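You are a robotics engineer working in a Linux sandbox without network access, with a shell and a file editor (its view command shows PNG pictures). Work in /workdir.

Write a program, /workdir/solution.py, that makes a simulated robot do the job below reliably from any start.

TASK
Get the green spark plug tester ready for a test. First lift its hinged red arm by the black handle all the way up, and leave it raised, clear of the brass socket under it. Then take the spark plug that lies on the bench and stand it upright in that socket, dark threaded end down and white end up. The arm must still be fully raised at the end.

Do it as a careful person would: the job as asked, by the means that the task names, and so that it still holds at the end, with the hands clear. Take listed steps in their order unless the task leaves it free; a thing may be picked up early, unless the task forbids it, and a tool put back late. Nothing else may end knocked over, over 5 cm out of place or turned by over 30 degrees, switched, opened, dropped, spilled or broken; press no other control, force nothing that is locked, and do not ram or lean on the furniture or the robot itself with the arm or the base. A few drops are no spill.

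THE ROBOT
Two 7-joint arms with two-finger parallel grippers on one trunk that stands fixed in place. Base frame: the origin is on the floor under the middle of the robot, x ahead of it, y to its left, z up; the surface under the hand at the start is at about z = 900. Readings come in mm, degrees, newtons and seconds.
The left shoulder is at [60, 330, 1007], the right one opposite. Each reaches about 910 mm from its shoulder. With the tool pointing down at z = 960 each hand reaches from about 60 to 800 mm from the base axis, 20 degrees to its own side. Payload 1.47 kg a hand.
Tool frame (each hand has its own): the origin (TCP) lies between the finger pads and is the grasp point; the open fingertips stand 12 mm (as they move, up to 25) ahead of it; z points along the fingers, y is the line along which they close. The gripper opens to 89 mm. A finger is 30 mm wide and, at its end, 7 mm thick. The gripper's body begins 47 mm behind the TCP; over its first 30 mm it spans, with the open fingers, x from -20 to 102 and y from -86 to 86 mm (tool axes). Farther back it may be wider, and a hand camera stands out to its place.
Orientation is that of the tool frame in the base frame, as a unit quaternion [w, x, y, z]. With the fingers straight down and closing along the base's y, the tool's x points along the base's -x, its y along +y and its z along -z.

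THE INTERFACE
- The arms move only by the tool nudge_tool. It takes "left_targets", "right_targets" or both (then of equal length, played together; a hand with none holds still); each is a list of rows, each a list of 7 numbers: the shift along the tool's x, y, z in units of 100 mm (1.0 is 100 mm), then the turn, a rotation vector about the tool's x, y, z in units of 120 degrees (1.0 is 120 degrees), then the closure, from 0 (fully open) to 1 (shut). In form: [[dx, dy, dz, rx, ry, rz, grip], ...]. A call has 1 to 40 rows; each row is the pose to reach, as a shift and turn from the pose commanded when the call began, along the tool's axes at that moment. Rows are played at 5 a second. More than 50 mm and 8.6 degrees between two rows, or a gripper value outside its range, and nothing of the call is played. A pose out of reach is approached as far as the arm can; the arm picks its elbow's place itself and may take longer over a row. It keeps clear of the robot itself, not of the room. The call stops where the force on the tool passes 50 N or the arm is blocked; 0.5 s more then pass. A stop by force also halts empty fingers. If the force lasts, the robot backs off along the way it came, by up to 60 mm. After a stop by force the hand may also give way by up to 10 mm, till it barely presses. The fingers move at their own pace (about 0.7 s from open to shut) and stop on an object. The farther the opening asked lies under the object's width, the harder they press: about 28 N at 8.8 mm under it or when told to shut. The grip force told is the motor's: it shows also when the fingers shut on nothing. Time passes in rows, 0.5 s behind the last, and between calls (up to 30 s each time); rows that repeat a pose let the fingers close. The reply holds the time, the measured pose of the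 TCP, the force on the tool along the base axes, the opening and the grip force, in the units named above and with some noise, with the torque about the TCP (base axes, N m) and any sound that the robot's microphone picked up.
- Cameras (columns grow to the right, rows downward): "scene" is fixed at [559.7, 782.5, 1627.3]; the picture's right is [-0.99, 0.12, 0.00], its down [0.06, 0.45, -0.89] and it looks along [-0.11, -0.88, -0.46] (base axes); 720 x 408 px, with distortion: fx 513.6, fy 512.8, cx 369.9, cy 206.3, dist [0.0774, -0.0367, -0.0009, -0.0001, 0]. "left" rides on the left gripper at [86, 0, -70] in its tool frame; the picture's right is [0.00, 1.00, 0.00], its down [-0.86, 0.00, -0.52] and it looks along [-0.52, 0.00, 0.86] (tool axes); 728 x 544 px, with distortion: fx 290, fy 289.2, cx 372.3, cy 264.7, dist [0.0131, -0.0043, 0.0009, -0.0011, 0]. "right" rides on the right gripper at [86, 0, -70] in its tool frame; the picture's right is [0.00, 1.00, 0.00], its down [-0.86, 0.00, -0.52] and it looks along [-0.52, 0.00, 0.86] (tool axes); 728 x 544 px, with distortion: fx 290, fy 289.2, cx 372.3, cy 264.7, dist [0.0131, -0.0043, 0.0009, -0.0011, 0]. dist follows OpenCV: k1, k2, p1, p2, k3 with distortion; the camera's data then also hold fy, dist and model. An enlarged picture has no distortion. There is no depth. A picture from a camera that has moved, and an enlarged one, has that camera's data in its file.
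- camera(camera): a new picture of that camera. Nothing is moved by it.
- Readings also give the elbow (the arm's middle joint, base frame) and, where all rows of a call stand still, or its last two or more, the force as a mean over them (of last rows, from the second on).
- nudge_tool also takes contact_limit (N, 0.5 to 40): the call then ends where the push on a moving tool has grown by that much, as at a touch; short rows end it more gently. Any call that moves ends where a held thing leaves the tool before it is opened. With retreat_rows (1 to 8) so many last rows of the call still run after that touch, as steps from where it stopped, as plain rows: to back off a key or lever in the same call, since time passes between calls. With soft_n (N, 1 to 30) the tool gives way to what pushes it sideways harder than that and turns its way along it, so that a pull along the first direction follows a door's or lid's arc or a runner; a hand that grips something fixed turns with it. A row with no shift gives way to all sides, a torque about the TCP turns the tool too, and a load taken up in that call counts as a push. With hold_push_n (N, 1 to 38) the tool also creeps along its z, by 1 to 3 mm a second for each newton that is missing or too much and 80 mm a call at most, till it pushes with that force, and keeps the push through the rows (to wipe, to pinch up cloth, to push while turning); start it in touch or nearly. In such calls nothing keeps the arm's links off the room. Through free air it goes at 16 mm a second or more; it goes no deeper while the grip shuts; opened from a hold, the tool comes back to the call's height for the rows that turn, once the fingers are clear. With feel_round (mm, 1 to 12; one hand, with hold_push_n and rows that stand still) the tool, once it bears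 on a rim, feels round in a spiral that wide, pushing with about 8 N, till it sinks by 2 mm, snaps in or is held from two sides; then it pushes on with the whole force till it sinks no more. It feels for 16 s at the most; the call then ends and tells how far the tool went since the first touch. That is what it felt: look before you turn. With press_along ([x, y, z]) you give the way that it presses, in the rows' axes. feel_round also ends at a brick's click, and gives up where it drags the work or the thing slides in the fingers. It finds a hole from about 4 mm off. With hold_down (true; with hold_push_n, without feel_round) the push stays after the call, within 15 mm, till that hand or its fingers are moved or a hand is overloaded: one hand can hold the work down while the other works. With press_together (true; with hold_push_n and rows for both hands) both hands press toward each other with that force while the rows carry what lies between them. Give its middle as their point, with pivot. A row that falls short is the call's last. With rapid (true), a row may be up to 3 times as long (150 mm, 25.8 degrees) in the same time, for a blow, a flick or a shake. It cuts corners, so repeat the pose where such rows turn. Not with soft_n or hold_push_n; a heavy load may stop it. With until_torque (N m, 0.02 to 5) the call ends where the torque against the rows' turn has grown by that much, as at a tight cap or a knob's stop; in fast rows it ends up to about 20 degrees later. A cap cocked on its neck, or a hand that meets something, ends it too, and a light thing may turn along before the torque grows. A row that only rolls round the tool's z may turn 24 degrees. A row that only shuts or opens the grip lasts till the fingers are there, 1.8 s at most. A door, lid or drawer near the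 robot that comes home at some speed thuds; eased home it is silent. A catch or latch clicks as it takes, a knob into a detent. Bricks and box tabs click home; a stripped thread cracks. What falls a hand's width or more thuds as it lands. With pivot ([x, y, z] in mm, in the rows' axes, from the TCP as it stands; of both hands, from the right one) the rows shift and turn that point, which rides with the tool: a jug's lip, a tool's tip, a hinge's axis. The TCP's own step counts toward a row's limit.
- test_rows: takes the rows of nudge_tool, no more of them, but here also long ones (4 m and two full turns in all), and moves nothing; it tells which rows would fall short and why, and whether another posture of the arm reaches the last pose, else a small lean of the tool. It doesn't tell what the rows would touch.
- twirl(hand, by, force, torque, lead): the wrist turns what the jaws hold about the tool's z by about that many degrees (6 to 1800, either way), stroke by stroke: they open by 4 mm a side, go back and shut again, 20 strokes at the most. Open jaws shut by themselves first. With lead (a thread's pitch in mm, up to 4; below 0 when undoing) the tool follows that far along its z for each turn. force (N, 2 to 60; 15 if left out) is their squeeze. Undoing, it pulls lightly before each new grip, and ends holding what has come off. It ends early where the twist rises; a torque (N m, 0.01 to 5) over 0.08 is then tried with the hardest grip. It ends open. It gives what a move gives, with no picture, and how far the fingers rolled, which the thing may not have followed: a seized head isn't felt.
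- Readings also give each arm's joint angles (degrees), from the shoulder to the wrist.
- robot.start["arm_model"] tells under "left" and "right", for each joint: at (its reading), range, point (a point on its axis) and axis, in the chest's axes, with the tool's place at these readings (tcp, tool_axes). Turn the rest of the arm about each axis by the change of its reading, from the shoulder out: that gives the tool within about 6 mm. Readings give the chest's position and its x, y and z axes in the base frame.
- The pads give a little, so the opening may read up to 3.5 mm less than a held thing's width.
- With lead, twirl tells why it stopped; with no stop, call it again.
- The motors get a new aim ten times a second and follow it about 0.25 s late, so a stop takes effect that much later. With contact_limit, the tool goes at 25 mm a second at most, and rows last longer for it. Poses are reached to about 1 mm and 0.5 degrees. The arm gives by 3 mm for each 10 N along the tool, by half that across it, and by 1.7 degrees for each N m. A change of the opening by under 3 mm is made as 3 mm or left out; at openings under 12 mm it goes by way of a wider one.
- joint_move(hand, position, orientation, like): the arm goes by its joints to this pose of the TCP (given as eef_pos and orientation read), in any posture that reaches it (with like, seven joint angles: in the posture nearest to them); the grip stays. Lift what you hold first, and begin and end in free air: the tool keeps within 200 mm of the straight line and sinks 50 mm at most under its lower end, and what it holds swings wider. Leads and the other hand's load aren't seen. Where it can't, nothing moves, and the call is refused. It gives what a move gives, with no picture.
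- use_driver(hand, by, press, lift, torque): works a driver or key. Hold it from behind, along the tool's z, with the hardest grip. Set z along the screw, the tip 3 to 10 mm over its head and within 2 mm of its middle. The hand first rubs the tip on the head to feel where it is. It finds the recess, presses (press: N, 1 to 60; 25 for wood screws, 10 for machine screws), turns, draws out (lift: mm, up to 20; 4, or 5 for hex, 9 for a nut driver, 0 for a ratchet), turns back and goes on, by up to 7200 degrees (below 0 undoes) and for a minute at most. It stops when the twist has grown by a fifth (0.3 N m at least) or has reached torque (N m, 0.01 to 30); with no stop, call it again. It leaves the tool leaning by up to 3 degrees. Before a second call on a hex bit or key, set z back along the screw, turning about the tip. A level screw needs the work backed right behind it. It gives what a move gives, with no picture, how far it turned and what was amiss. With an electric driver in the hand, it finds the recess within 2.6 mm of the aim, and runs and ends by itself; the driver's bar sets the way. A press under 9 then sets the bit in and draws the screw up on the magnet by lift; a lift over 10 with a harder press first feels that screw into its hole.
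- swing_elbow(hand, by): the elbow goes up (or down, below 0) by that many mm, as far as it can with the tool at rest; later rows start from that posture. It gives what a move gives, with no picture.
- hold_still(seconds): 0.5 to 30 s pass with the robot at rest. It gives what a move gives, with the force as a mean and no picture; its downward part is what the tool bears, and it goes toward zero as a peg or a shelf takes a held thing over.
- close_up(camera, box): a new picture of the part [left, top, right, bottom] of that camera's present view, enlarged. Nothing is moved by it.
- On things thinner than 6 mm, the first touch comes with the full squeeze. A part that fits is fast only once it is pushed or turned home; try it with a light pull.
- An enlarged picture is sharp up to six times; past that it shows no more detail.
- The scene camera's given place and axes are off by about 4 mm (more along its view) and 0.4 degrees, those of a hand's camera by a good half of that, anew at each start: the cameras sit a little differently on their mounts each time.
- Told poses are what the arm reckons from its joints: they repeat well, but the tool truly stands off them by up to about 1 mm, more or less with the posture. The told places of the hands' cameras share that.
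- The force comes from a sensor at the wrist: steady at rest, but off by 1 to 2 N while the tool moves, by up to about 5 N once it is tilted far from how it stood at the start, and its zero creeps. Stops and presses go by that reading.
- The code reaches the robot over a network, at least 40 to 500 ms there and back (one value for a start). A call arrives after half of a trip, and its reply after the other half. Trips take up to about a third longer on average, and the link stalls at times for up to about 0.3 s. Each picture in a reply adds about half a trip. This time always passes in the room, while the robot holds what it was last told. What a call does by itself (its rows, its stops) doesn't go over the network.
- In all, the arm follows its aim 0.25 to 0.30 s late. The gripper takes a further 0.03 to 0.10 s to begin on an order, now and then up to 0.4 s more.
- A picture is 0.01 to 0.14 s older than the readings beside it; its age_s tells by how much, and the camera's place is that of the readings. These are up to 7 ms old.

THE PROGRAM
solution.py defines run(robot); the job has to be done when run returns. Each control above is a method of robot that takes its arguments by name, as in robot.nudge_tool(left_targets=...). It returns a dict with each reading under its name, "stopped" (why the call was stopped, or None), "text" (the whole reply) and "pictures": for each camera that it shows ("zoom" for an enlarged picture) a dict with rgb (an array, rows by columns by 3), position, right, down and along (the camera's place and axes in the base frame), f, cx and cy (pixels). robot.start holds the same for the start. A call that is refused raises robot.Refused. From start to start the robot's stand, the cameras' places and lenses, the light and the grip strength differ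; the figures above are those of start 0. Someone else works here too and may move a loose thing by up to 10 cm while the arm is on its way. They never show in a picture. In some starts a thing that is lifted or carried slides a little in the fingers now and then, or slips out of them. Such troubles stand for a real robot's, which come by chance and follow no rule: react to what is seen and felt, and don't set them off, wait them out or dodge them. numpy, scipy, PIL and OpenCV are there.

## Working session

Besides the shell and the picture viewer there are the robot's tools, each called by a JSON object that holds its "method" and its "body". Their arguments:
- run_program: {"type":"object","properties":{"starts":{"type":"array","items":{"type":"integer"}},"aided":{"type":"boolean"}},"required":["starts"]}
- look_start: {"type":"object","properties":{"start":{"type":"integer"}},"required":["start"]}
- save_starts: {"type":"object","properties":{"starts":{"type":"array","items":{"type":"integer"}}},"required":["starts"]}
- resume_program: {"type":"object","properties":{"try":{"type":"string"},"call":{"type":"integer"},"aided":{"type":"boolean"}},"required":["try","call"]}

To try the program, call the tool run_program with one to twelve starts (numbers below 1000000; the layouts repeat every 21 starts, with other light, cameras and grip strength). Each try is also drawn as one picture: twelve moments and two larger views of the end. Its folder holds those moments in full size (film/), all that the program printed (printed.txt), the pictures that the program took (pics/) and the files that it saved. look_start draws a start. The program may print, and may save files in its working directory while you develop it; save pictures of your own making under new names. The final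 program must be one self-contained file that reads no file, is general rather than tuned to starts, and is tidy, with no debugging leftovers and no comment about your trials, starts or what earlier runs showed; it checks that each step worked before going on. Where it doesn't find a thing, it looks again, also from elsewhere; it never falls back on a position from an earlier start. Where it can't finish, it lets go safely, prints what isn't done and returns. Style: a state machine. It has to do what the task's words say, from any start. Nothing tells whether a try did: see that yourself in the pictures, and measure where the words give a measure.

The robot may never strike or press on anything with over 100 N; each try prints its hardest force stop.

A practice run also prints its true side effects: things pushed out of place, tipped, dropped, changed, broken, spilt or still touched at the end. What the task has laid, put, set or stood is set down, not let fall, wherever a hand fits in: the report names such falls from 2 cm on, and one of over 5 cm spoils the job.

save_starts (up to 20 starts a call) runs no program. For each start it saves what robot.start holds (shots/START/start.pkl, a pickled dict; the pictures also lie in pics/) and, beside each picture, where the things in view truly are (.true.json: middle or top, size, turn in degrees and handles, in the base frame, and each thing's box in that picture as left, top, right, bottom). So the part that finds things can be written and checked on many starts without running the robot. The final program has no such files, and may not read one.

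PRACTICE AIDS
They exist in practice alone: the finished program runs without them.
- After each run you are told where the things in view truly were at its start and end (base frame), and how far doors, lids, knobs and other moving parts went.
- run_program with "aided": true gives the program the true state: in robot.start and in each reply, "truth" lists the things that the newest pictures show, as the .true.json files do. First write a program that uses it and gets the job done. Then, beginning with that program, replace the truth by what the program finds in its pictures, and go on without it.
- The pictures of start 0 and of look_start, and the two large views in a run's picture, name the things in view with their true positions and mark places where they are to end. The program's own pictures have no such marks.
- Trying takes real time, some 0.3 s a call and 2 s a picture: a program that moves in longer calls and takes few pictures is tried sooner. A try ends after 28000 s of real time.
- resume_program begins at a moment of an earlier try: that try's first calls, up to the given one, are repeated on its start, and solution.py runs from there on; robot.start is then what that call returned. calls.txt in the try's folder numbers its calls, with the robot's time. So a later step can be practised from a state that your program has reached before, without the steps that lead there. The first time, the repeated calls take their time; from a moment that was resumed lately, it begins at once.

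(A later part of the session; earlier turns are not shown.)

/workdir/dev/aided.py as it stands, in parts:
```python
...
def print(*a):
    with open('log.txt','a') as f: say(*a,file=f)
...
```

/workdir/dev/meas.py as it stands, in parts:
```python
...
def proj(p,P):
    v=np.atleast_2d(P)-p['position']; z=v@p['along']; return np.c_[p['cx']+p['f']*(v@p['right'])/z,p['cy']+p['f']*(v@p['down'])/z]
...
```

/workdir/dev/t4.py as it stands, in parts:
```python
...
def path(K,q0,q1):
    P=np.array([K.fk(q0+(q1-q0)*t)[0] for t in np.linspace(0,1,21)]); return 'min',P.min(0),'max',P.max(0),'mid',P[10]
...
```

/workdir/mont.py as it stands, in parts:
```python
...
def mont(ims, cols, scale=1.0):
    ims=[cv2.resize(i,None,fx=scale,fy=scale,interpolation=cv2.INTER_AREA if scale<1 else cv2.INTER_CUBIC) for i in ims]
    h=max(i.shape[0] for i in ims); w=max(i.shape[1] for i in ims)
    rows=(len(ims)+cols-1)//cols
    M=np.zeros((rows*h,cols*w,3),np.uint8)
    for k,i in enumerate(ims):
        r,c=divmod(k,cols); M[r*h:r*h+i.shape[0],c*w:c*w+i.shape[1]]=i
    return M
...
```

View /tmp/a.png

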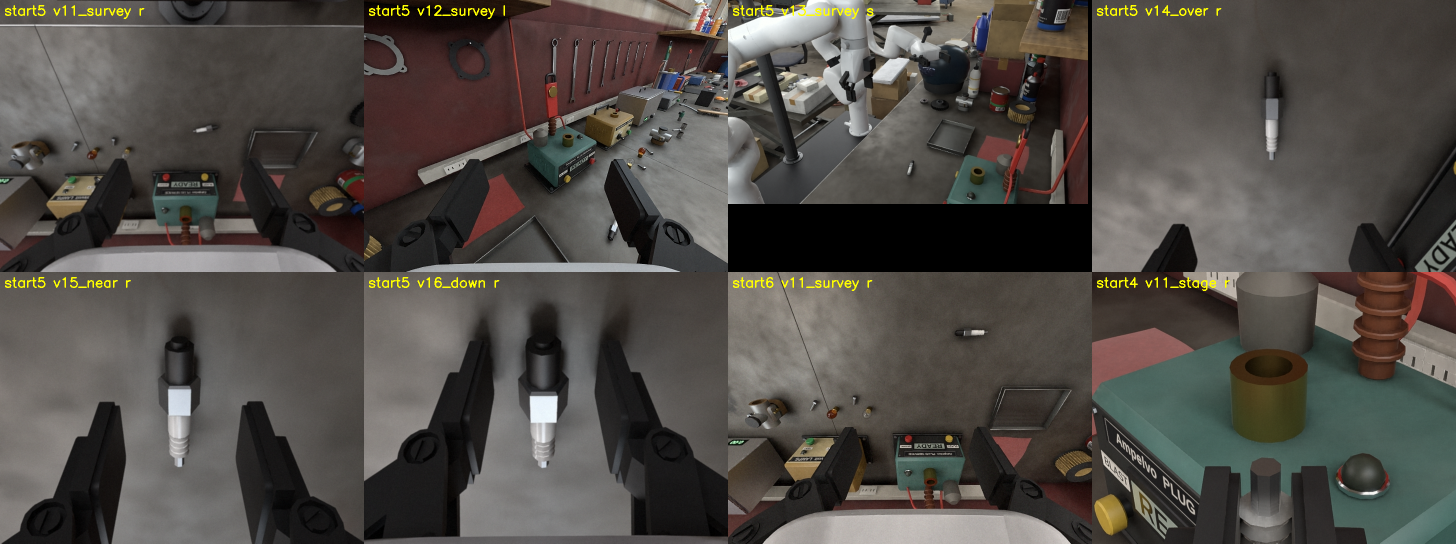

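```bash
cd /workdir && ls && ls dev runs && cat dev/aided.py && cat dev/base.py dev/meas.py dev/kin.py dev/showv.py mont.py
```

```text
dev
mont.py
pics
runs
shots
solution.py
start0
summ.py
dev:
aided.py
base.py
kin.py
meas.py
p1.py
p2.py
p3.py
p4.py
p5.py
show.py
showv.py
t1.py
t2.py
t3.py
t4.py

runs:
003_start1
004_start0
005_start1
006_start1
007_start1
008_start0
008_start1
008_start2
008_start3
009_start10
009_start11
009_start4
009_start5
009_start6
009_start7
009_start8
009_start9
import numpy as np, cv2, pickle
from scipy.spatial.transform import Rotation as Rot
UP=np.array([0,0,1.])
def unit(v):
    v=np.asarray(v,float); return v/np.linalg.norm(v)
def frame(z,x):
    z=unit(z); x=np.asarray(x,float); x=unit(x-z*(x@z)); return np.column_stack([x,np.cross(z,x),z])
def Z(yaw,pit=0):
    y,p=np.radians([yaw,pit]); return np.array([np.cos(p)*np.cos(y),np.cos(p)*np.sin(y),np.sin(p)])
def level(yaw,pit=0): return frame(Z(yaw,pit),UP)
def q2R(q): return Rot.from_quat([q[1],q[2],q[3],q[0]]).as_matrix()
def R2q(R):
    q=Rot.from_matrix(R).as_quat(); return [float(q[3]),float(q[0]),float(q[1]),float(q[2])]
class Lost(Exception): pass
say=print
def print(*a):
    with open('log.txt','a') as f: say(*a,file=f)
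class Dev:
    def __init__(s,robot):
        s.r=robot; s.last=robot.start; s.grip={'left':0.,'right':0.}; s.n=0; s.T={}; s.mount={}
        for h in s.grip:
            p,R=s.pose(h); c=robot.start['pictures'][h]
            s.mount[h]=(R.T@(c['position']-p),R.T@np.column_stack([c['right'],c['down'],c['along']]),c)
        s.note(robot.start)
    def note(s,r):
        for t in r.get('truth',[]): s.T[t['name']]=t
    def pose(s,h): return np.array(s.last[h+'_eef_pos'],float), q2R(s.last[h+'_orientation'])
    def log(s,w,h):
        L=s.last; s.note(L); t=s.T['spark plug']
        print(f"{L['clock']:6.1f} {w} {h} p",L[h+'_eef_pos'],'F',L[h+'_ft_force'],'gap',L[h+'_finger_gap'],'q',[round(v) for v in L[h+'_joint angles']],'plug',t['centre'],t['yaw'],t['tilt'],'arm',s.T['plug lead arm']['now'],(L['stopped'] or '')[:70])
        if 'left the tool' in (L['stopped'] or ''): raise Lost
    def go(s,h,poses,grip=None,mm=30,deg=7,hold=0,base=None,**kw):
        if grip is not None: s.grip[h]=grip
        p0,R0=base or s.pose(h); p,R=p0,R0; rows=[]
        for (p1,R1) in poses:
            p1=np.asarray(p1,float); rv=Rot.from_matrix(R.T@R1).as_rotvec()
            n=max(1,int(np.ceil(max(np.linalg.norm(p1-p)/mm,np.degrees(np.linalg.norm(rv))/deg))))
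            for k in range(1,n+1):
                pk=p+(p1-p)*k/n; Rk=R@Rot.from_rotvec(rv*k/n).as_matrix()
                rows.append([float(v) for v in [*(R0.T@(pk-p0)/100),*(np.degrees(Rot.from_matrix(R0.T@Rk).as_rotvec())/120),s.grip[h]]])
            p,R=p1,R1
        s.last=s.r.nudge_tool(**{h+'_targets':rows+[rows[-1]]*hold},**kw); s.log('go',h); return s.last
    def jump(s,h,p,R,like):
        s.last=s.r.joint_move(hand=h,position=[float(v) for v in p],orientation=R2q(R),like=[float(v) for v in like]); s.log('jump',h)
    def look(s,h,name,P=None,rad=None):
        if P is None: r=s.r.camera(camera=h); pic=r['pictures'][h]
        else:
            p,R=s.pose(h); t,M,c=s.mount[h]; v=(R@M).T@(P-p-R@t)
            u,w=c['cx']+c['f']*v[0]/v[2],c['cy']+c['f']*v[1]/v[2]; hh=max(46,c['f']*rad/v[2]); hw=hh*4/3
            u=np.clip(u,hw,728-hw); w=np.clip(w,hh,544-hh)
            r=s.r.close_up(camera=h,box=[int(u-hw),int(w-hh),int(u+hw),int(w+hh)]); pic=r['pictures']['zoom']
        s.note(r); s.n+=1
        pickle.dump(dict(pic=pic,truth=dict(s.T),pose={k:s.pose(k) for k in s.grip},hand=h,gap=s.last['right_finger_gap']),open(f'v{s.n:02d}_{name}.pkl','wb'))
def plug_axis(t):
    y=np.radians(t['yaw']); return np.array([-np.sin(y),np.cos(y),0])
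def run(robot):
    d=Dev(robot); W,V='right','left'
    piv=np.array(d.T['plug lead arm']['pivot']); S=np.array(d.T['plug tester socket']['top'])
    B=[15,10,20,110,-130,55,130]; D=[0,10,18,108,120,45,-130]
    park=(S+[-250,300,240],level(-40))
    d.jump(V,*park,D)
    mid=piv+[-70,0,0]
    d.jump(W,mid+[-220,-80,90],level(10,-8),B); d.look(W,'plate',mid,100)
    d.go(W,[(mid+[-220,50,90],level(-5,-8))]); d.look(W,'plate',mid,100)
    def P(a,r=135,back=19,lat=0):
        R=level(0,5+7*a/95); t=np.radians(a)
        return piv+r*np.array([-np.cos(t),0,np.sin(t)])-back*R[:,2]+4*R[:,0]+[0,lat,0],R
    p,R=P(0)
    d.go(W,[(p+[-50,0,10],R)],grip=0.1); d.go(W,[(p,R)],mm=10)
    d.go(W,[(p,R)],grip=0.6,hold=3)
    r,lat,prev=135,0,P(0)
    a0=0
    for a in (8,20,32,44,56,68,78,86):
        F=np.array(d.last[W+'_ft_force']); t=np.radians(a0)
        r+=F@[-np.cos(t),0,np.sin(t)]/5; lat+=F[1]/7
        d.go(W,[P((a+a0)/2,r,lat=lat),P(a,r,lat=lat)],mm=7,hold=2,base=prev); prev=P(a,r,lat=lat); a0=a
    print('r',r,'lat',lat)
    d.go(W,[P(a,r,lat=lat) for a in (90,95,100,104)],mm=2,contact_limit=6,base=prev)
    d.go(W,[d.pose(W)],grip=0.1,hold=3)
    p,R=d.pose(W); d.go(W,[(p-R[:,2]*60,R)],mm=8); d.go(W,[(S+[-220,-40,200],level(10,0))],mm=20)
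    d.look(V,'raised',piv+[0,0,70],110); d.look(W,'raised',piv+[0,0,70],110)
    for attempt in range(4):
      try:
        d.jump(W,[370,-50,1240],frame(-UP,[-1,0,0]),[40,5,0,70,0,100,-140]); d.go(W,[d.pose(W)],grip=0,hold=3)
        d.look(W,'survey'); d.look(V,'survey'); d.look('scene','survey')
        t=d.T['spark plug']; C=np.array(t['centre']); w=plug_axis(t); R=frame(-UP,w)
        j1=np.degrees(np.arctan2(C[1]+330,C[0]-60)); j7=(j1-np.degrees(np.arctan2(w[1],w[0]))+180)%360-180
        d.jump(W,C-40*w+[0,0,130],R,[j1,8,0,96,0,76,j7]); d.look(W,'over',C,130)
        for k in range(3):
            t=d.T['spark plug']; C=np.array(t['centre']); w=plug_axis(t); R=frame(-UP,w); G=C+20*w
            d.go(W,[(G+[0,0,60],R)],grip=0.5,mm=25); d.look(W,'near',C,70)
            if np.linalg.norm(np.array(d.T['spark plug']['centre'])-C)<2: break
        d.go(W,[(G+[0,0,28],R)],mm=8,contact_limit=5); d.go(W,[(G+[0,0,8],R)],mm=2,contact_limit=4)
        p=d.pose(W)[0]+[0,0,2.5]
        d.go(W,[(p,R)]); d.look(W,'down',C,60)
        d.go(W,[(p,R)],grip=1,hold=2)
        off=R.T@(np.array(d.T['spark plug']['centre'])-d.pose(W)[0]); print('off',off)
        d.go(W,[(p+[0,0,110],R)],mm=20)
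        R2=level(50)
        d.jump(W,S-R2[:,2]*200+[0,0,90],R2,D); d.look(W,'stage',S+[0,0,5],75); 
        d.look(W,'held',d.pose(W)[0]+R2@off,50)
        T=S+[0,0,40]-R2@off
        d.go(V,[(S-Z(-40)*150+[0,0,110],level(-40,-8))])
        d.go(W,[(T+[0,0,55]-R2[:,2]*80,R2),(T+[0,0,55],R2)],mm=20)
        d.look(V,'hover',S+[0,0,65],80); d.look(W,'hover',d.pose(W)[0]+R2@off,50)
        e=np.array(d.T['spark plug']['centre'])-(S+[0,0,95]); print('hover error',e,d.T['spark plug'])
        T=d.pose(W)[0]-e-[0,0,55]
        d.go(W,[(T+[0,0,55],R2)])
        d.go(W,[(T+[0,0,6],R2)],mm=4,contact_limit=4); d.go(W,[(T+[0,0,-6],R2)],mm=1,contact_limit=3)
        d.look(V,'seated',S+[0,0,55],70)
        d.go(W,[d.pose(W)],grip=0.55,hold=2)
        p,R=d.pose(W); d.go(W,[(p-R[:,2]*40,R)],mm=8); d.go(W,[(S-R2[:,2]*150+[0,0,100],R2)],grip=0)
        d.look(V,'end',S+[0,0,50],60); d.look(W,'end',S+[0,0,50],60)
        d.go(V,[park]); d.look(V,'raised',piv+[0,0,70],110)
        say('END tilt',d.T['spark plug']['tilt'],'redo',k); return
      except Lost:
        say('LOST at',d.pose(W)[0],d.last['clock']); robot.hold_still(seconds=1.5)
        p,R=d.pose(W); d.go(W,[(np.array([min(p[0],620),p[1],max(p[2],1150)]),R)]); d.go(V,[park])
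import numpy as np, cv2, pickle
from scipy.spatial.transform import Rotation as Rot, Slerp

def unit(v):
    v=np.asarray(v,float); return v/np.linalg.norm(v)
def frame(z,x):
    z=unit(z); x=np.asarray(x,float); x=unit(x-z*(x@z)); return np.column_stack([x,np.cross(z,x),z])
def q2R(q): return Rot.from_quat([q[1],q[2],q[3],q[0]]).as_matrix()
def R2q(R):
    q=Rot.from_matrix(R).as_quat(); return [float(q[3]),float(q[0]),float(q[1]),float(q[2])]

class Dev:
    def __init__(s,robot):
        s.r=robot; s.last=robot.start; s.grip={'left':0.,'right':0.}; s.n=0
    def pose(s,h): return np.array(s.last[h+'_eef_pos'],float), q2R(s.last[h+'_orientation'])
    def rows(s,h,poses,grip,mm=40,deg=8):
        p0,R0=s.pose(h); p,R=p0,R0; rows=[]
        for (p1,R1) in poses:
            p1=np.asarray(p1,float); rv=Rot.from_matrix(R.T@R1).as_rotvec()
            n=max(1,int(np.ceil(max(np.linalg.norm(p1-p)/mm,np.degrees(np.linalg.norm(rv))/deg))))
            for k in range(1,n+1):
                pk=p+(p1-p)*k/n; Rk=R@Rot.from_rotvec(rv*k/n).as_matrix()
                rows.append([*(R0.T@(pk-p0)/100),*(np.degrees(Rot.from_matrix(R0.T@Rk).as_rotvec())/120),grip])
            p,R=p1,R1
        return [[float(v) for v in r] for r in rows]
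    def go(s,h,poses,grip=None,mm=40,deg=8,hold=0,**kw):
        if grip is not None: s.grip[h]=grip
        rows=s.rows(h,poses,s.grip[h],mm,deg); rows+= [rows[-1]]*hold
        s.last=s.r.nudge_tool(**{h+'_targets':rows},**kw)
        p,R=s.pose(h)
        print('go',h,len(rows),'err',np.round(p-poses[-1][0],1),round(float(np.degrees(Rot.from_matrix(R.T@poses[-1][1]).magnitude())),1),'p',p,'F',s.last[h+'_ft_force'],'T',s.last[h+'_wrist_torque'],'gap',s.last[h+'_finger_gap'],s.last[h+'_grasp_force'],'q',s.last[h+'_joint angles'],'stop',s.last['stopped'],'pics',list(s.last.get('pictures',{})))
        return s.last
    def keep(s,name,rep):
        pickle.dump(rep,open(name+'.pkl','wb'))

def zoom(d,cam,P,half,name):
    robot=d.r
    pic=robot.camera(camera=cam)['pictures'][cam]
    v=P-pic['position']; u=pic['cx']+pic['f']*(v@pic['right'])/(v@pic['along']); w=pic['cy']+pic['f']*(v@pic['down'])/(v@pic['along'])
    H,W=pic['rgb'].shape[:2]
    r=robot.close_up(camera=cam,box=[int(max(0,u-half)),int(max(0,w-half*.75)),int(min(W,u+half)),int(min(H,w+half*.75))])
    d.keep(name,r); return r
def ang(r):
    return [t['now'] for t in r.get('truth',[]) if t['name']=='plug lead arm']
import pickle,numpy as np,cv2,sys
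sys.path.insert(0,'/workdir')
from mont import mont
def ray(p,u,v): 
    d=p['along']+p['right']*(u-p['cx'])/p['f']+p['down']*(v-p['cy'])/p['f']; return d/np.linalg.norm(d)
def hit(p,u,v,z):
    d=ray(p,u,v); return p['position']+d*(z-p['position'][2])/d[2]
def proj(p,P):
    v=np.atleast_2d(P)-p['position']; z=v@p['along']; return np.c_[p['cx']+p['f']*(v@p['right'])/z,p['cy']+p['f']*(v@p['down'])/z]
def tri(obs):
    A=np.zeros((3,3));b=np.zeros(3)
    for p,u,v in obs:
        d=ray(p,u,v); M=np.eye(3)-np.outer(d,d); A+=M;b+=M@p['position']
    return np.linalg.solve(A,b)
L=lambda n:pickle.load(open(f'../runs/003_start1/{n}.pkl','rb'))['pictures']['zoom']
if __name__=='__main__':
    a,b,c,d,e,f=[L(n) for n in 'abcdef']
    print('socket top',tri([(a,342,202),(d,1099-728,811-543),(f,1099-728,1369-1086)]))
    for nm,(u,v) in dict(tip=(180,828),thr0=(197,828),hex0=(288,828),hex1=(376,828),rib=(458,828),w1=(530,828),term=(577,828),hexa=(330,779),hexb=(330,869),thra=(240,794),thrb=(240,862),wa=(420,799),wb=(420,858)).items():
        print(nm,hit(c,u,v-543,909).round(1))
    S=np.array([770,0,1020.])
    ims=[]
    t=np.linspace(0,2*np.pi,60)
    for p in (a,d,e,f):
        im=p['rgb'][:,:,::-1].copy()
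        def poly(P,col=(0,255,255)): cv2.polylines(im,[np.round(proj(p,np.array(P,float))*16).astype(np.int32)],True,col,1,cv2.LINE_AA,4)
        for r,z in ((20,0),(20,34),(12,34)): poly(S+np.c_[r*np.cos(t),r*np.sin(t),z+0*t])
        poly([(740,-25,1116),(860,-25,1116),(860,25,1116),(740,25,1116)])
        poly([(740,-20,1109),(712,-20,1109),(712,20,1109),(740,20,1109)],(0,255,0))
        poly([(710,-100,1020),(880,-100,1020),(880,100,1020),(710,100,1020)],(255,255,0))
        ims.append(im)
    cv2.imwrite('/tmp/a.png',mont(ims,2))
import numpy as np
from scipy.spatial.transform import Rotation as Rot
class Kin:
    def __init__(s,start,h):
        m=start['arm_model'][h]; c=np.array(start['chest position']); A=np.array(start['chest axes']).T
        s.at=np.array(m['at']); s.lo,s.hi=np.array(m['range']).T
        s.pt=np.array(m['point'])@A.T+c; s.ax=np.array(m['axis'])@A.T; s.ax/=np.linalg.norm(s.ax,axis=1)[:,None]
        s.tcp=A@np.array(m['tcp'])+c; s.R=A@np.array(m['tool_axes']).T
    def fk(s,q):
        Rs=Rot.from_rotvec(s.ax*np.radians(np.asarray(q)-s.at)[:,None]).as_matrix()
        R=np.eye(3); t=np.zeros(3); P=[];A=[]
        for i in range(7):
            P.append(R@s.pt[i]+t); A.append(R@s.ax[i])
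            t=t+R@(s.pt[i]-Rs[i]@s.pt[i]); R=R@Rs[i]
        return R@s.tcp+t,R@s.R,np.array(P),np.array(A)
    def ik(s,p,R,q0,it=100,w=200.):
        q=np.array(q0,float)
        for _ in range(it):
            pp,RR,P,A=s.fk(q)
            e=np.r_[p-pp,w*Rot.from_matrix(R@RR.T).as_rotvec()]
            if np.linalg.norm(e)<0.05: break
            J=np.vstack([np.cross(A,pp-P).T,w*A.T])
            d=J.T@np.linalg.solve(J@J.T+np.eye(6)*100,e)
            d=np.degrees(d); d*=min(1,10/np.abs(d).max())
            q=np.clip(q+d,s.lo,s.hi)
        return q,np.linalg.norm(e[:3]),np.degrees(np.linalg.norm(e[3:])/w)
import sys,pickle,cv2,numpy as np,os
sys.path.insert(0,'/workdir')
from mont import mont
out,cols,scale=sys.argv[1],int(sys.argv[2]),float(sys.argv[3])
ims=[]
for f in sys.argv[4:]:
    r=pickle.load(open(f,'rb')); im=r['pic']['rgb'][:,:,::-1].copy()
    cv2.putText(im,f.split('/')[-2][4:]+' '+os.path.basename(f)[:-4]+' '+r['hand'][0],(8,30),0,0.9,(0,255,255),2); ims.append(im)
cv2.imwrite(out,mont(ims,cols,scale))
import pickle, sys, numpy as np, cv2
def mont(ims, cols, scale=1.0):
    ims=[cv2.resize(i,None,fx=scale,fy=scale,interpolation=cv2.INTER_AREA if scale<1 else cv2.INTER_CUBIC) for i in ims]
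    h=max(i.shape[0] for i in ims); w=max(i.shape[1] for i in ims)
    rows=(len(ims)+cols-1)//cols
    M=np.zeros((rows*h,cols*w,3),np.uint8)
    for k,i in enumerate(ims):
        r,c=divmod(k,cols); M[r*h:r*h+i.shape[0],c*w:c*w+i.shape[1]]=i
    return M
if __name__=='__main__':
    for cam in ['scene','right']:
        ims=[]
        for s in range(12):
            d=pickle.load(open(f'shots/{s}/start.pkl','rb'))
            im=d['pictures'][cam]['rgb'][:,:,::-1].copy()
            cv2.putText(im,str(s),(10,30),0,1,(0,255,255),2)
            ims.append(im)
        cv2.imwrite(f'/tmp/m_{cam}.png',mont(ims,3,0.7))
```

```bash
cd /workdir && ls runs/009_start4 runs/009_start5 && python3 -c "
import pickle,json
d=pickle.load(open('runs/009_start4/v01_plate.pkl','rb'))
for k,v in d['truth'].items(): print(k,v)
print({k:(v if k!='rgb' else v.shape) for k,v in d['pic'].items()})
s=pickle.load(open('shots/0/start.pkl','rb'))
print({k:(v if k!='rgb' else v.shape) for k,v in s['pictures']['right'].items()})
print(s.keys())
"; nproc; python3 dev/showv.py /tmp/a.png 4 0.5 runs/009_start4/v*.pkl
```

```text
runs/009_start4:
calls.txt
film
film.png
log.txt
pics
printed.txt
solution.py
v01_plate.pkl
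v02_plate.pkl
v03_raised.pkl
v04_raised.pkl
v05_survey.pkl
v06_survey.pkl
v07_survey.pkl
v08_over.pkl
v09_near.pkl
v10_down.pkl
v11_stage.pkl
v12_held.pkl
v13_hover.pkl
v14_hover.pkl
v15_seated.pkl
v16_end.pkl
v17_end.pkl
v18_raised.pkl

runs/009_start5:
calls.txt
film
film.png
log.txt
pics
printed.txt
solution.py
v01_plate.pkl
v02_plate.pkl
v03_raised.pkl
v04_raised.pkl
v05_survey.pkl
v06_survey.pkl
v07_survey.pkl
v08_over.pkl
v09_near.pkl
v10_down.pkl
v11_survey.pkl
v12_survey.pkl
v13_survey.pkl
v14_over.pkl
v15_near.pkl
v16_down.pkl
v17_stage.pkl
v18_held.pkl
v19_hover.pkl
v20_hover.pkl
v21_seated.pkl
v22_end.pkl
v23_end.pkl
v24_raised.pkl
plug lead arm {'name': 'plug lead arm', 'centre': [792.0, 0.0, 1108.0], 'handles': [[712.0, 0.0, 1109.0]], 'moves': 'turns', 'axis': [0.0, 1.0, 0.0], 'pivot': [860.0, 0.0, 1109.0], 'now': -0.0, 'shut_open': [0.0, 95.0]}
spark plug {'name': 'spark plug', 'centre': [400.0, 40.0, 909.0], 'size': [21.0, 18.0, 80.0], 'yaw': 0.0, 'tilt': 90, 'foot_top_z': [895.0, 923.0]}
plug tester socket {'name': 'plug tester socket', 'top': [770.0, 0.0, 1020.0], 'size': [26.0, 26.0], 'yaw': -90.0}
steel parts tray {'name': 'steel parts tray', 'centre': [600.0, 320.0, 910.0], 'size': [200.0, 160.0, 20.0], 'yaw': -90.0, 'tilt': 0, 'foot_top_z': [900.0, 920.0]}
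tank sealer tin {'name': 'tank sealer tin', 'centre': [873.0, 316.0, 1500.0], 'size': [84.0, 84.0, 110.0], 'yaw': -83.0, 'tilt': 0, 'foot_top_z': [1445.0, 1555.0]}
plug blast button {'name': 'plug blast button', 'centre': [697.0, 70.0, 945.0], 'handles': [[691.0, 70.0, 945.0]], 'moves': 'slides', 'axis': [1.0, 0.0, 0.0], 'now': -0.0, 'shut_open': [0.0, 5.0]}
carburettor {'name': 'carburettor', 'centre': [583.0, 581.0, 941.0], 'size': [56.0, 84.0, 82.0], 'yaw': -91.0, 'tilt': 0, 'foot_top_z': [900.0, 982.0]}
gearwheel {'name': 'gearwheel', 'centre': [459.0, 556.0, 914.0], 'size': [95.0, 95.0, 28.0], 'yaw': 107.0, 'tilt': 0, 'foot_top_z': [900.0, 928.0]}
spark test button {'name': 'spark test button', 'centre': [697.0, -70.0, 945.0], 'handles': [[691.0, -70.0, 945.0]], 'moves': 'slides', 'axis': [1.0, 0.0, 0.0], 'now': -0.0, 'shut_open': [0.0, 5.0]}
tail bulb {'name': 'tail bulb', 'centre': [600.0, -200.0, 925.0], 'size': [28.0, 28.0, 51.0], 'yaw': 0.0, 'tilt': 0, 'foot_top_z': [900.0, 951.0]}
bolt {'name': 'bolt', 'centre': [587.0, -379.0, 906.0], 'size': [45.0, 15.0, 13.0], 'yaw': -40.0, 'tilt': 0, 'foot_top_z': [900.0, 913.0]}
amber bulb {'name': 'amber bulb', 'centre': [600.0, -310.0, 925.0], 'size': [28.0, 28.0, 51.0], 'yaw': 0.0, 'tilt': 0, 'foot_top_z': [900.0, 951.0]}
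bulb tester dial {'name': 'bulb tester dial', 'centre': [706.0, -310.0, 955.0], 'handles': [[697.0, -310.0, 955.0]], 'moves': 'turns', 'axis': [1.0, 0.0, 0.0], 'pivot': [719.0, -310.0, 955.0], 'now': 0.0, 'shut_open': [0.0, 120.0]}
bulb test button {'name': 'bulb test button', 'centre': [707.0, -410.0, 945.0], 'handles': [[701.0, -410.0, 945.0]], 'moves': 'slides', 'axis': [1.0, 0.0, 0.0], 'now': -0.0, 'shut_open': [0.0, 5.0]}
{'position': array([ 513.4,  -91.3, 1294.3]), 'right': array([ 0.1737, -0.9848, -0.0017]), 'down': array([-0.6222, -0.1084, -0.7754]), 'along': array([ 0.7634,  0.1358, -0.6315]), 'f': 918.9, 'cx': 471.4, 'cy': 379.9, 'age_s': 0.024, 'rgb': (543, 728, 3)}
{'position': array([ 210. , -119.8, 1425.8]), 'right': array([-1.0e-04,  1.0e+00,  3.1e-03]), 'down': array([ 0.8557, -0.0016,  0.5174]), 'along': array([ 0.5174,  0.0028, -0.8557]), 'f': 290.0, 'cx': 372.3, 'cy': 264.7, 'fy': 289.2, 'dist': array([ 0.0131, -0.0043,  0.0009, -0.0011,  0.    ]), 'model': 'radial', 'age_s': 0.045, 'rgb': (544, 728, 3)}
dict_keys(['stopped', 'text', 'clock', 'left_eef_pos', 'left_orientation', 'left_ft_force', 'left_wrist_torque', 'left_finger_gap', 'left_grasp_force', 'left_joint angles', 'left_elbow', 'right_eef_pos', 'right_orientation', 'right_ft_force', 'right_wrist_torque', 'right_finger_gap', 'right_grasp_force', 'right_joint angles', 'right_elbow', 'chest position', 'chest axes', 'pictures', 'arm_model'])
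2
```

View /tmp/a.png

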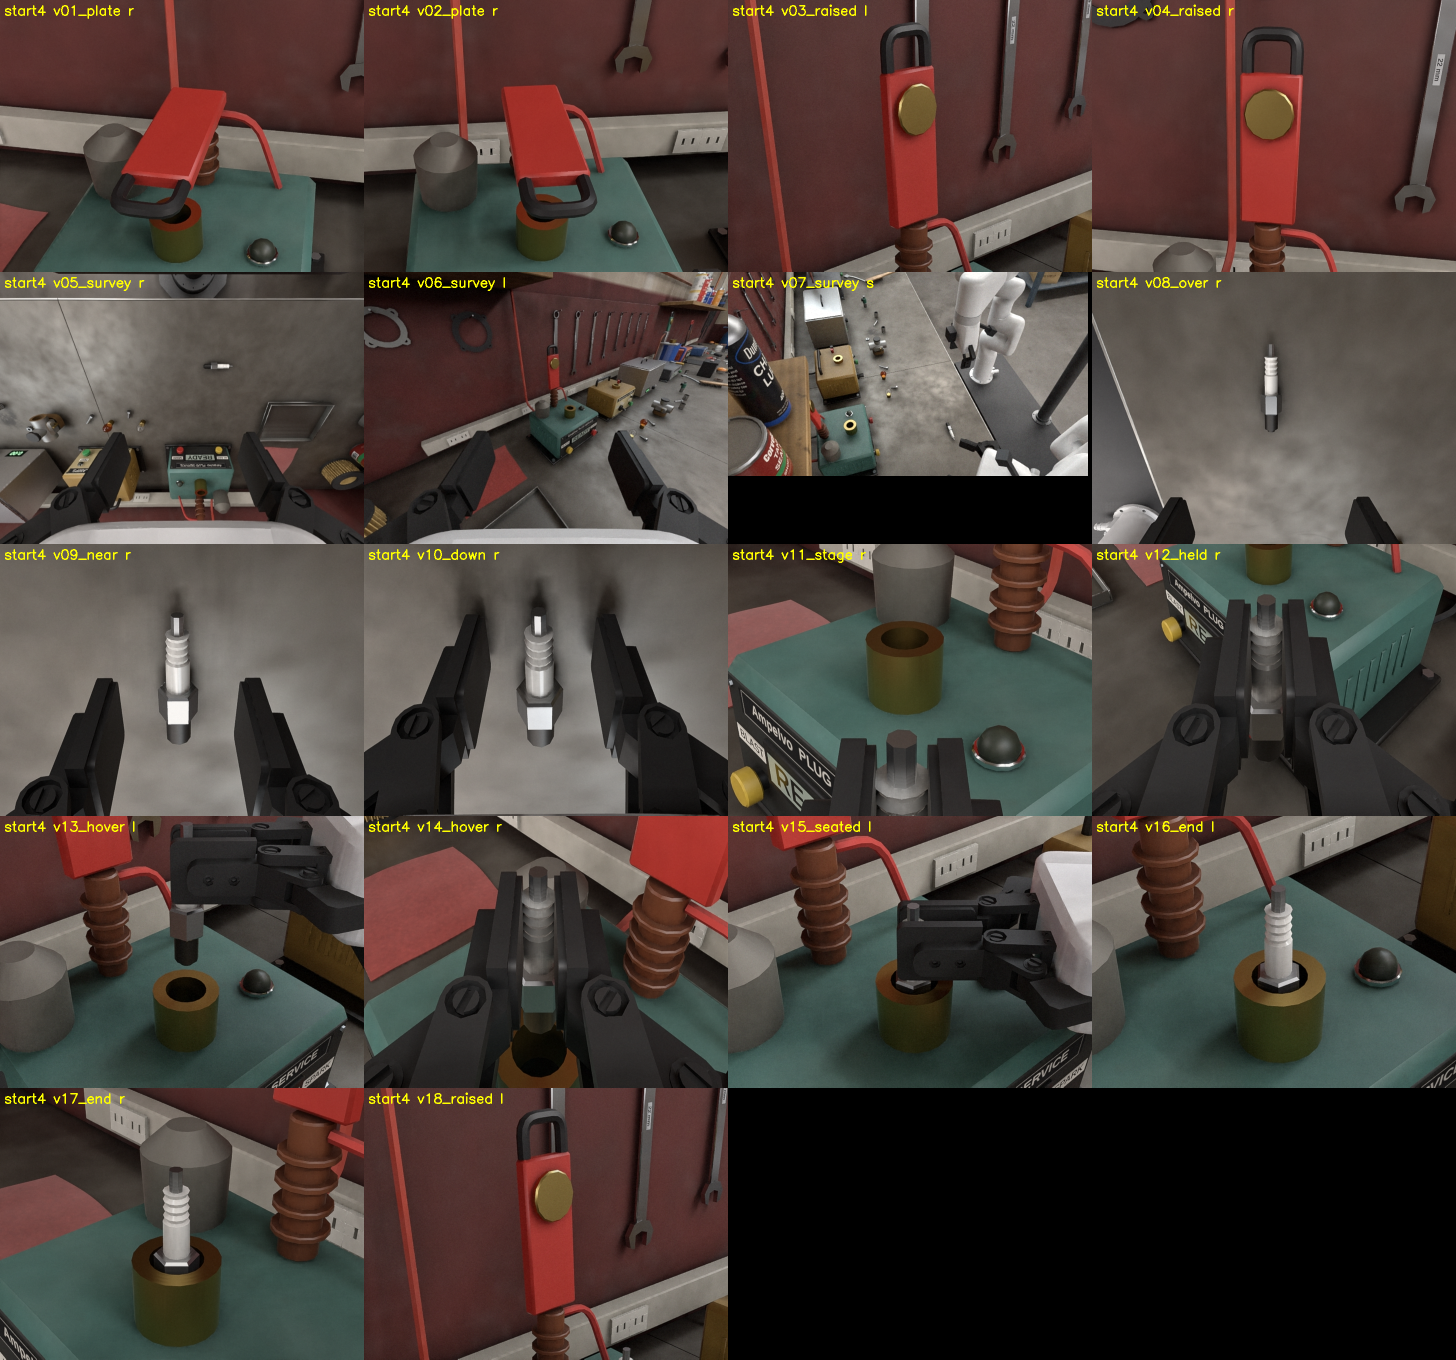

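```bash
cd /workdir && python3 - <<'E'
import pickle,cv2
from mont import mont
ims=[]
for s in (0,1,2,3,5,7,9,13,17):
    d=pickle.load(open(f'shots/{s}/start.pkl','rb'))
    for cam in ('left','right','scene'):
        im=d['pictures'][cam]['rgb'][:,:,::-1].copy(); cv2.putText(im,f'{s} {cam}',(10,30),0,1,(0,255,255),2); ims.append(im)
cv2.imwrite('/tmp/a.png',mont(ims,6,0.4))
for s in range(21):
    d=pickle.load(open(f'shots/{s}/start.pkl','rb'))
    print(s,d['left_eef_pos'],d['right_eef_pos'],d['chest position'],d['pictures']['scene']['position'],d['pictures']['right']['f'])
E
```

```text
0 [281.9, 152.3, 1354.3] [296.7, -119.9, 1354.8] [0.1, 0.0, 1007.0] [ 559.7  782.5 1627.3] 290.0
1 [287.5, 141.5, 1354.6] [299.0, -115.3, 1354.7] [-0.2, 0.1, 1006.9] [ 829.6 -640.6 1685.3] 290.0
2 [327.1, 330.1, 1229.0] [285.9, -143.4, 1354.4] [0.0, 0.1, 1007.1] [ 720.3 -467.5 1874.6] 290.0
3 [304.2, 98.7, 1354.3] [291.9, -133.4, 1354.4] [0.0, -0.2, 1006.9] [ 269.8  612.8 1806.7] 290.0
4 [303.5, 102.7, 1354.6] [299.3, -113.8, 1354.6] [0.0, 0.1, 1007.1] [ 699.8  537.  1866. ] 290.0
5 [295.9, 123.8, 1354.4] [280.5, -153.9, 1353.9] [-0.1, -0.0, 1007.2] [ 845.4 -687.6 1648.9] 290.0
6 [298.0, 117.8, 1354.3] [296.8, -120.3, 1354.3] [0.0, -0.0, 1006.9] [ 812.4 -524.8 1803.9] 290.0
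7 [290.2, 134.8, 1354.5] [304.5, -99.4, 1354.2] [-0.0, 0.1, 1007.1] [ 666.1 -656.5 1745.6] 290.0
8 [291.2, 132.9, 1354.9] [282.9, -150.4, 1354.5] [-0.1, 0.1, 1006.9] [ 828.2 -470.4 1874.2] 290.0
9 [290.1, 136.0, 1354.3] [286.3, -144.4, 1354.2] [-0.2, -0.0, 1007.0] [ 452.4  622.6 1828.6] 290.0
10 [297.6, 117.9, 1354.5] [287.0, -142.1, 1354.4] [-0.1, 0.0, 1007.2] [ 563.1 -547.7 1903.1] 290.0
11 [305.6, 95.9, 1353.4] [293.7, -128.1, 1354.6] [0.1, 0.0, 1006.9] [  921.3 -1003.1  1801.4] 290.0
12 [284.7, 148.1, 1354.3] [294.7, -125.2, 1354.4] [0.0, 0.1, 1007.1] [ 316.8  710.3 1724. ] 290.0
13 [434.0, 329.6, 1229.4] [286.2, -143.2, 1354.2] [0.0, -0.0, 1007.0] [ 784.4 -375.4 1917.3] 290.0
14 [300.4, 110.8, 1354.6] [284.2, -148.4, 1354.3] [0.0, 0.0, 1007.2] [ 819.1  538.  1800.8] 290.0
15 [303.8, 102.3, 1354.5] [289.2, -137.4, 1353.9] [0.4, -0.0, 1007.0] [ 926.1 -818.3 2031.2] 290.0
16 [327.2, 330.2, 1228.8] [290.2, -135.5, 1354.4] [-0.2, -0.0, 1007.0] [ 732.1 -663.3 1631.9] 290.0
17 [300.0, 112.9, 1354.0] [282.3, -150.3, 1355.1] [0.1, -0.1, 1007.1] [ 567.7  635.6 1794.3] 290.0
18 [327.1, 329.9, 1229.9] [299.0, -114.5, 1354.6] [-0.1, 0.0, 1006.9] [ 395.8 -481.5 1896. ] 290.0
19 [294.3, 126.1, 1354.7] [285.2, -145.5, 1354.9] [-0.0, 0.0, 1007.0] [ 647.5 1008.8 1885.5] 290.0
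20 [299.0, 117.1, 1354.4] [275.4, -162.8, 1354.6] [-0.1, 0.1, 1007.0] [ 264.1  584.3 1813.3] 290.0
```

View /tmp/a.png

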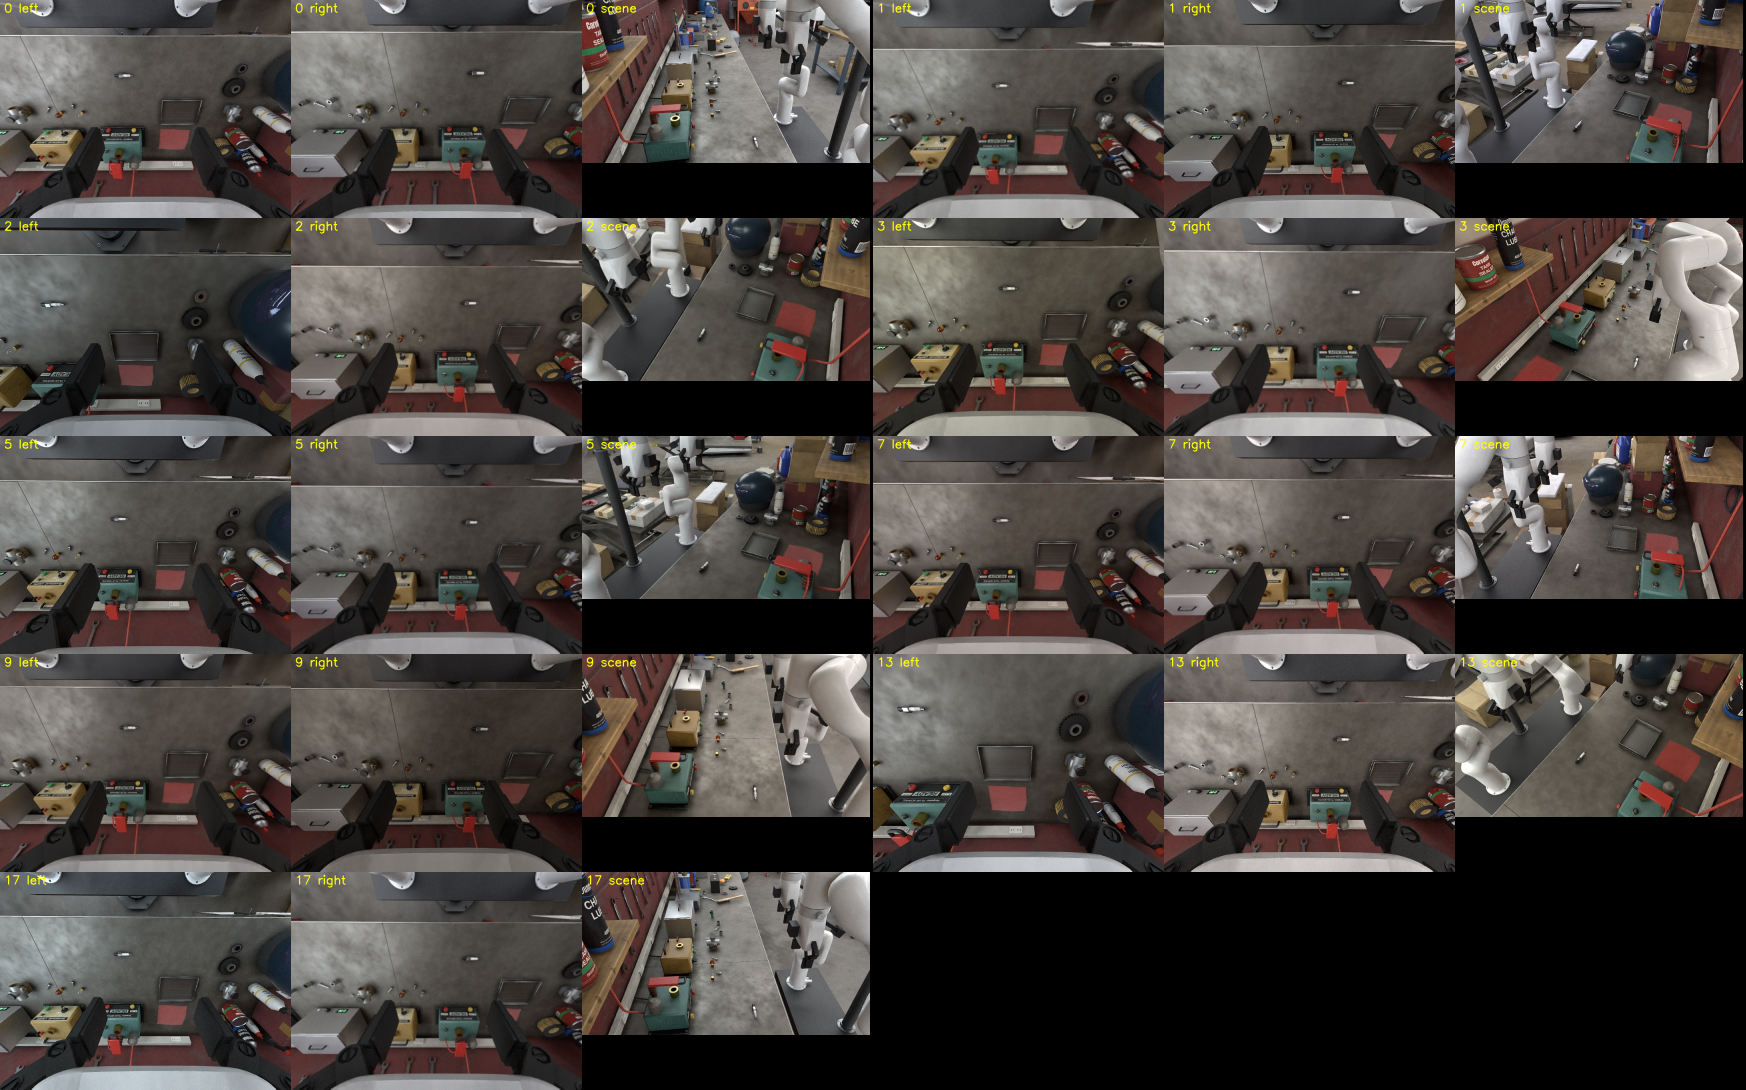

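```bash
cd /workdir && python3 - <<'E'
import pickle,cv2,glob,numpy as np,sys
sys.path.insert(0,'dev')
from meas import proj
from mont import mont
ims=[]
for kind in ('over','near'):
  for f in sorted(glob.glob(f'runs/00[89]*/v*_{kind}.pkl')):
    r=pickle.load(open(f,'rb')); p=r['pic']; C=np.array(r['truth']['spark plug']['centre']); u,v=proj(p,C)[0]
    s=p['f']/((C-p['position'])@p['along'])
    M=np.array([[s/3,0,u-60*s/3],[0,s/3,v-150*s/3]])
    im=cv2.warpAffine(p['rgb'][:,:,::-1].copy(),M,(120,300),flags=cv2.WARP_INVERSE_MAP|cv2.INTER_LINEAR)
    cv2.putText(im,f.split('/')[1][9:],(2,16),0,.6,(0,255,255),1); ims.append(im)
cv2.imwrite('/tmp/a.png',mont(ims,14))
E
python3 dev/showv.py /tmp/b.png 4 0.55 $(for d in runs/00[89]*; do ls $d/v*_hover.pkl | head -1; done 2>/dev/null)
```

```text
(no output)
```

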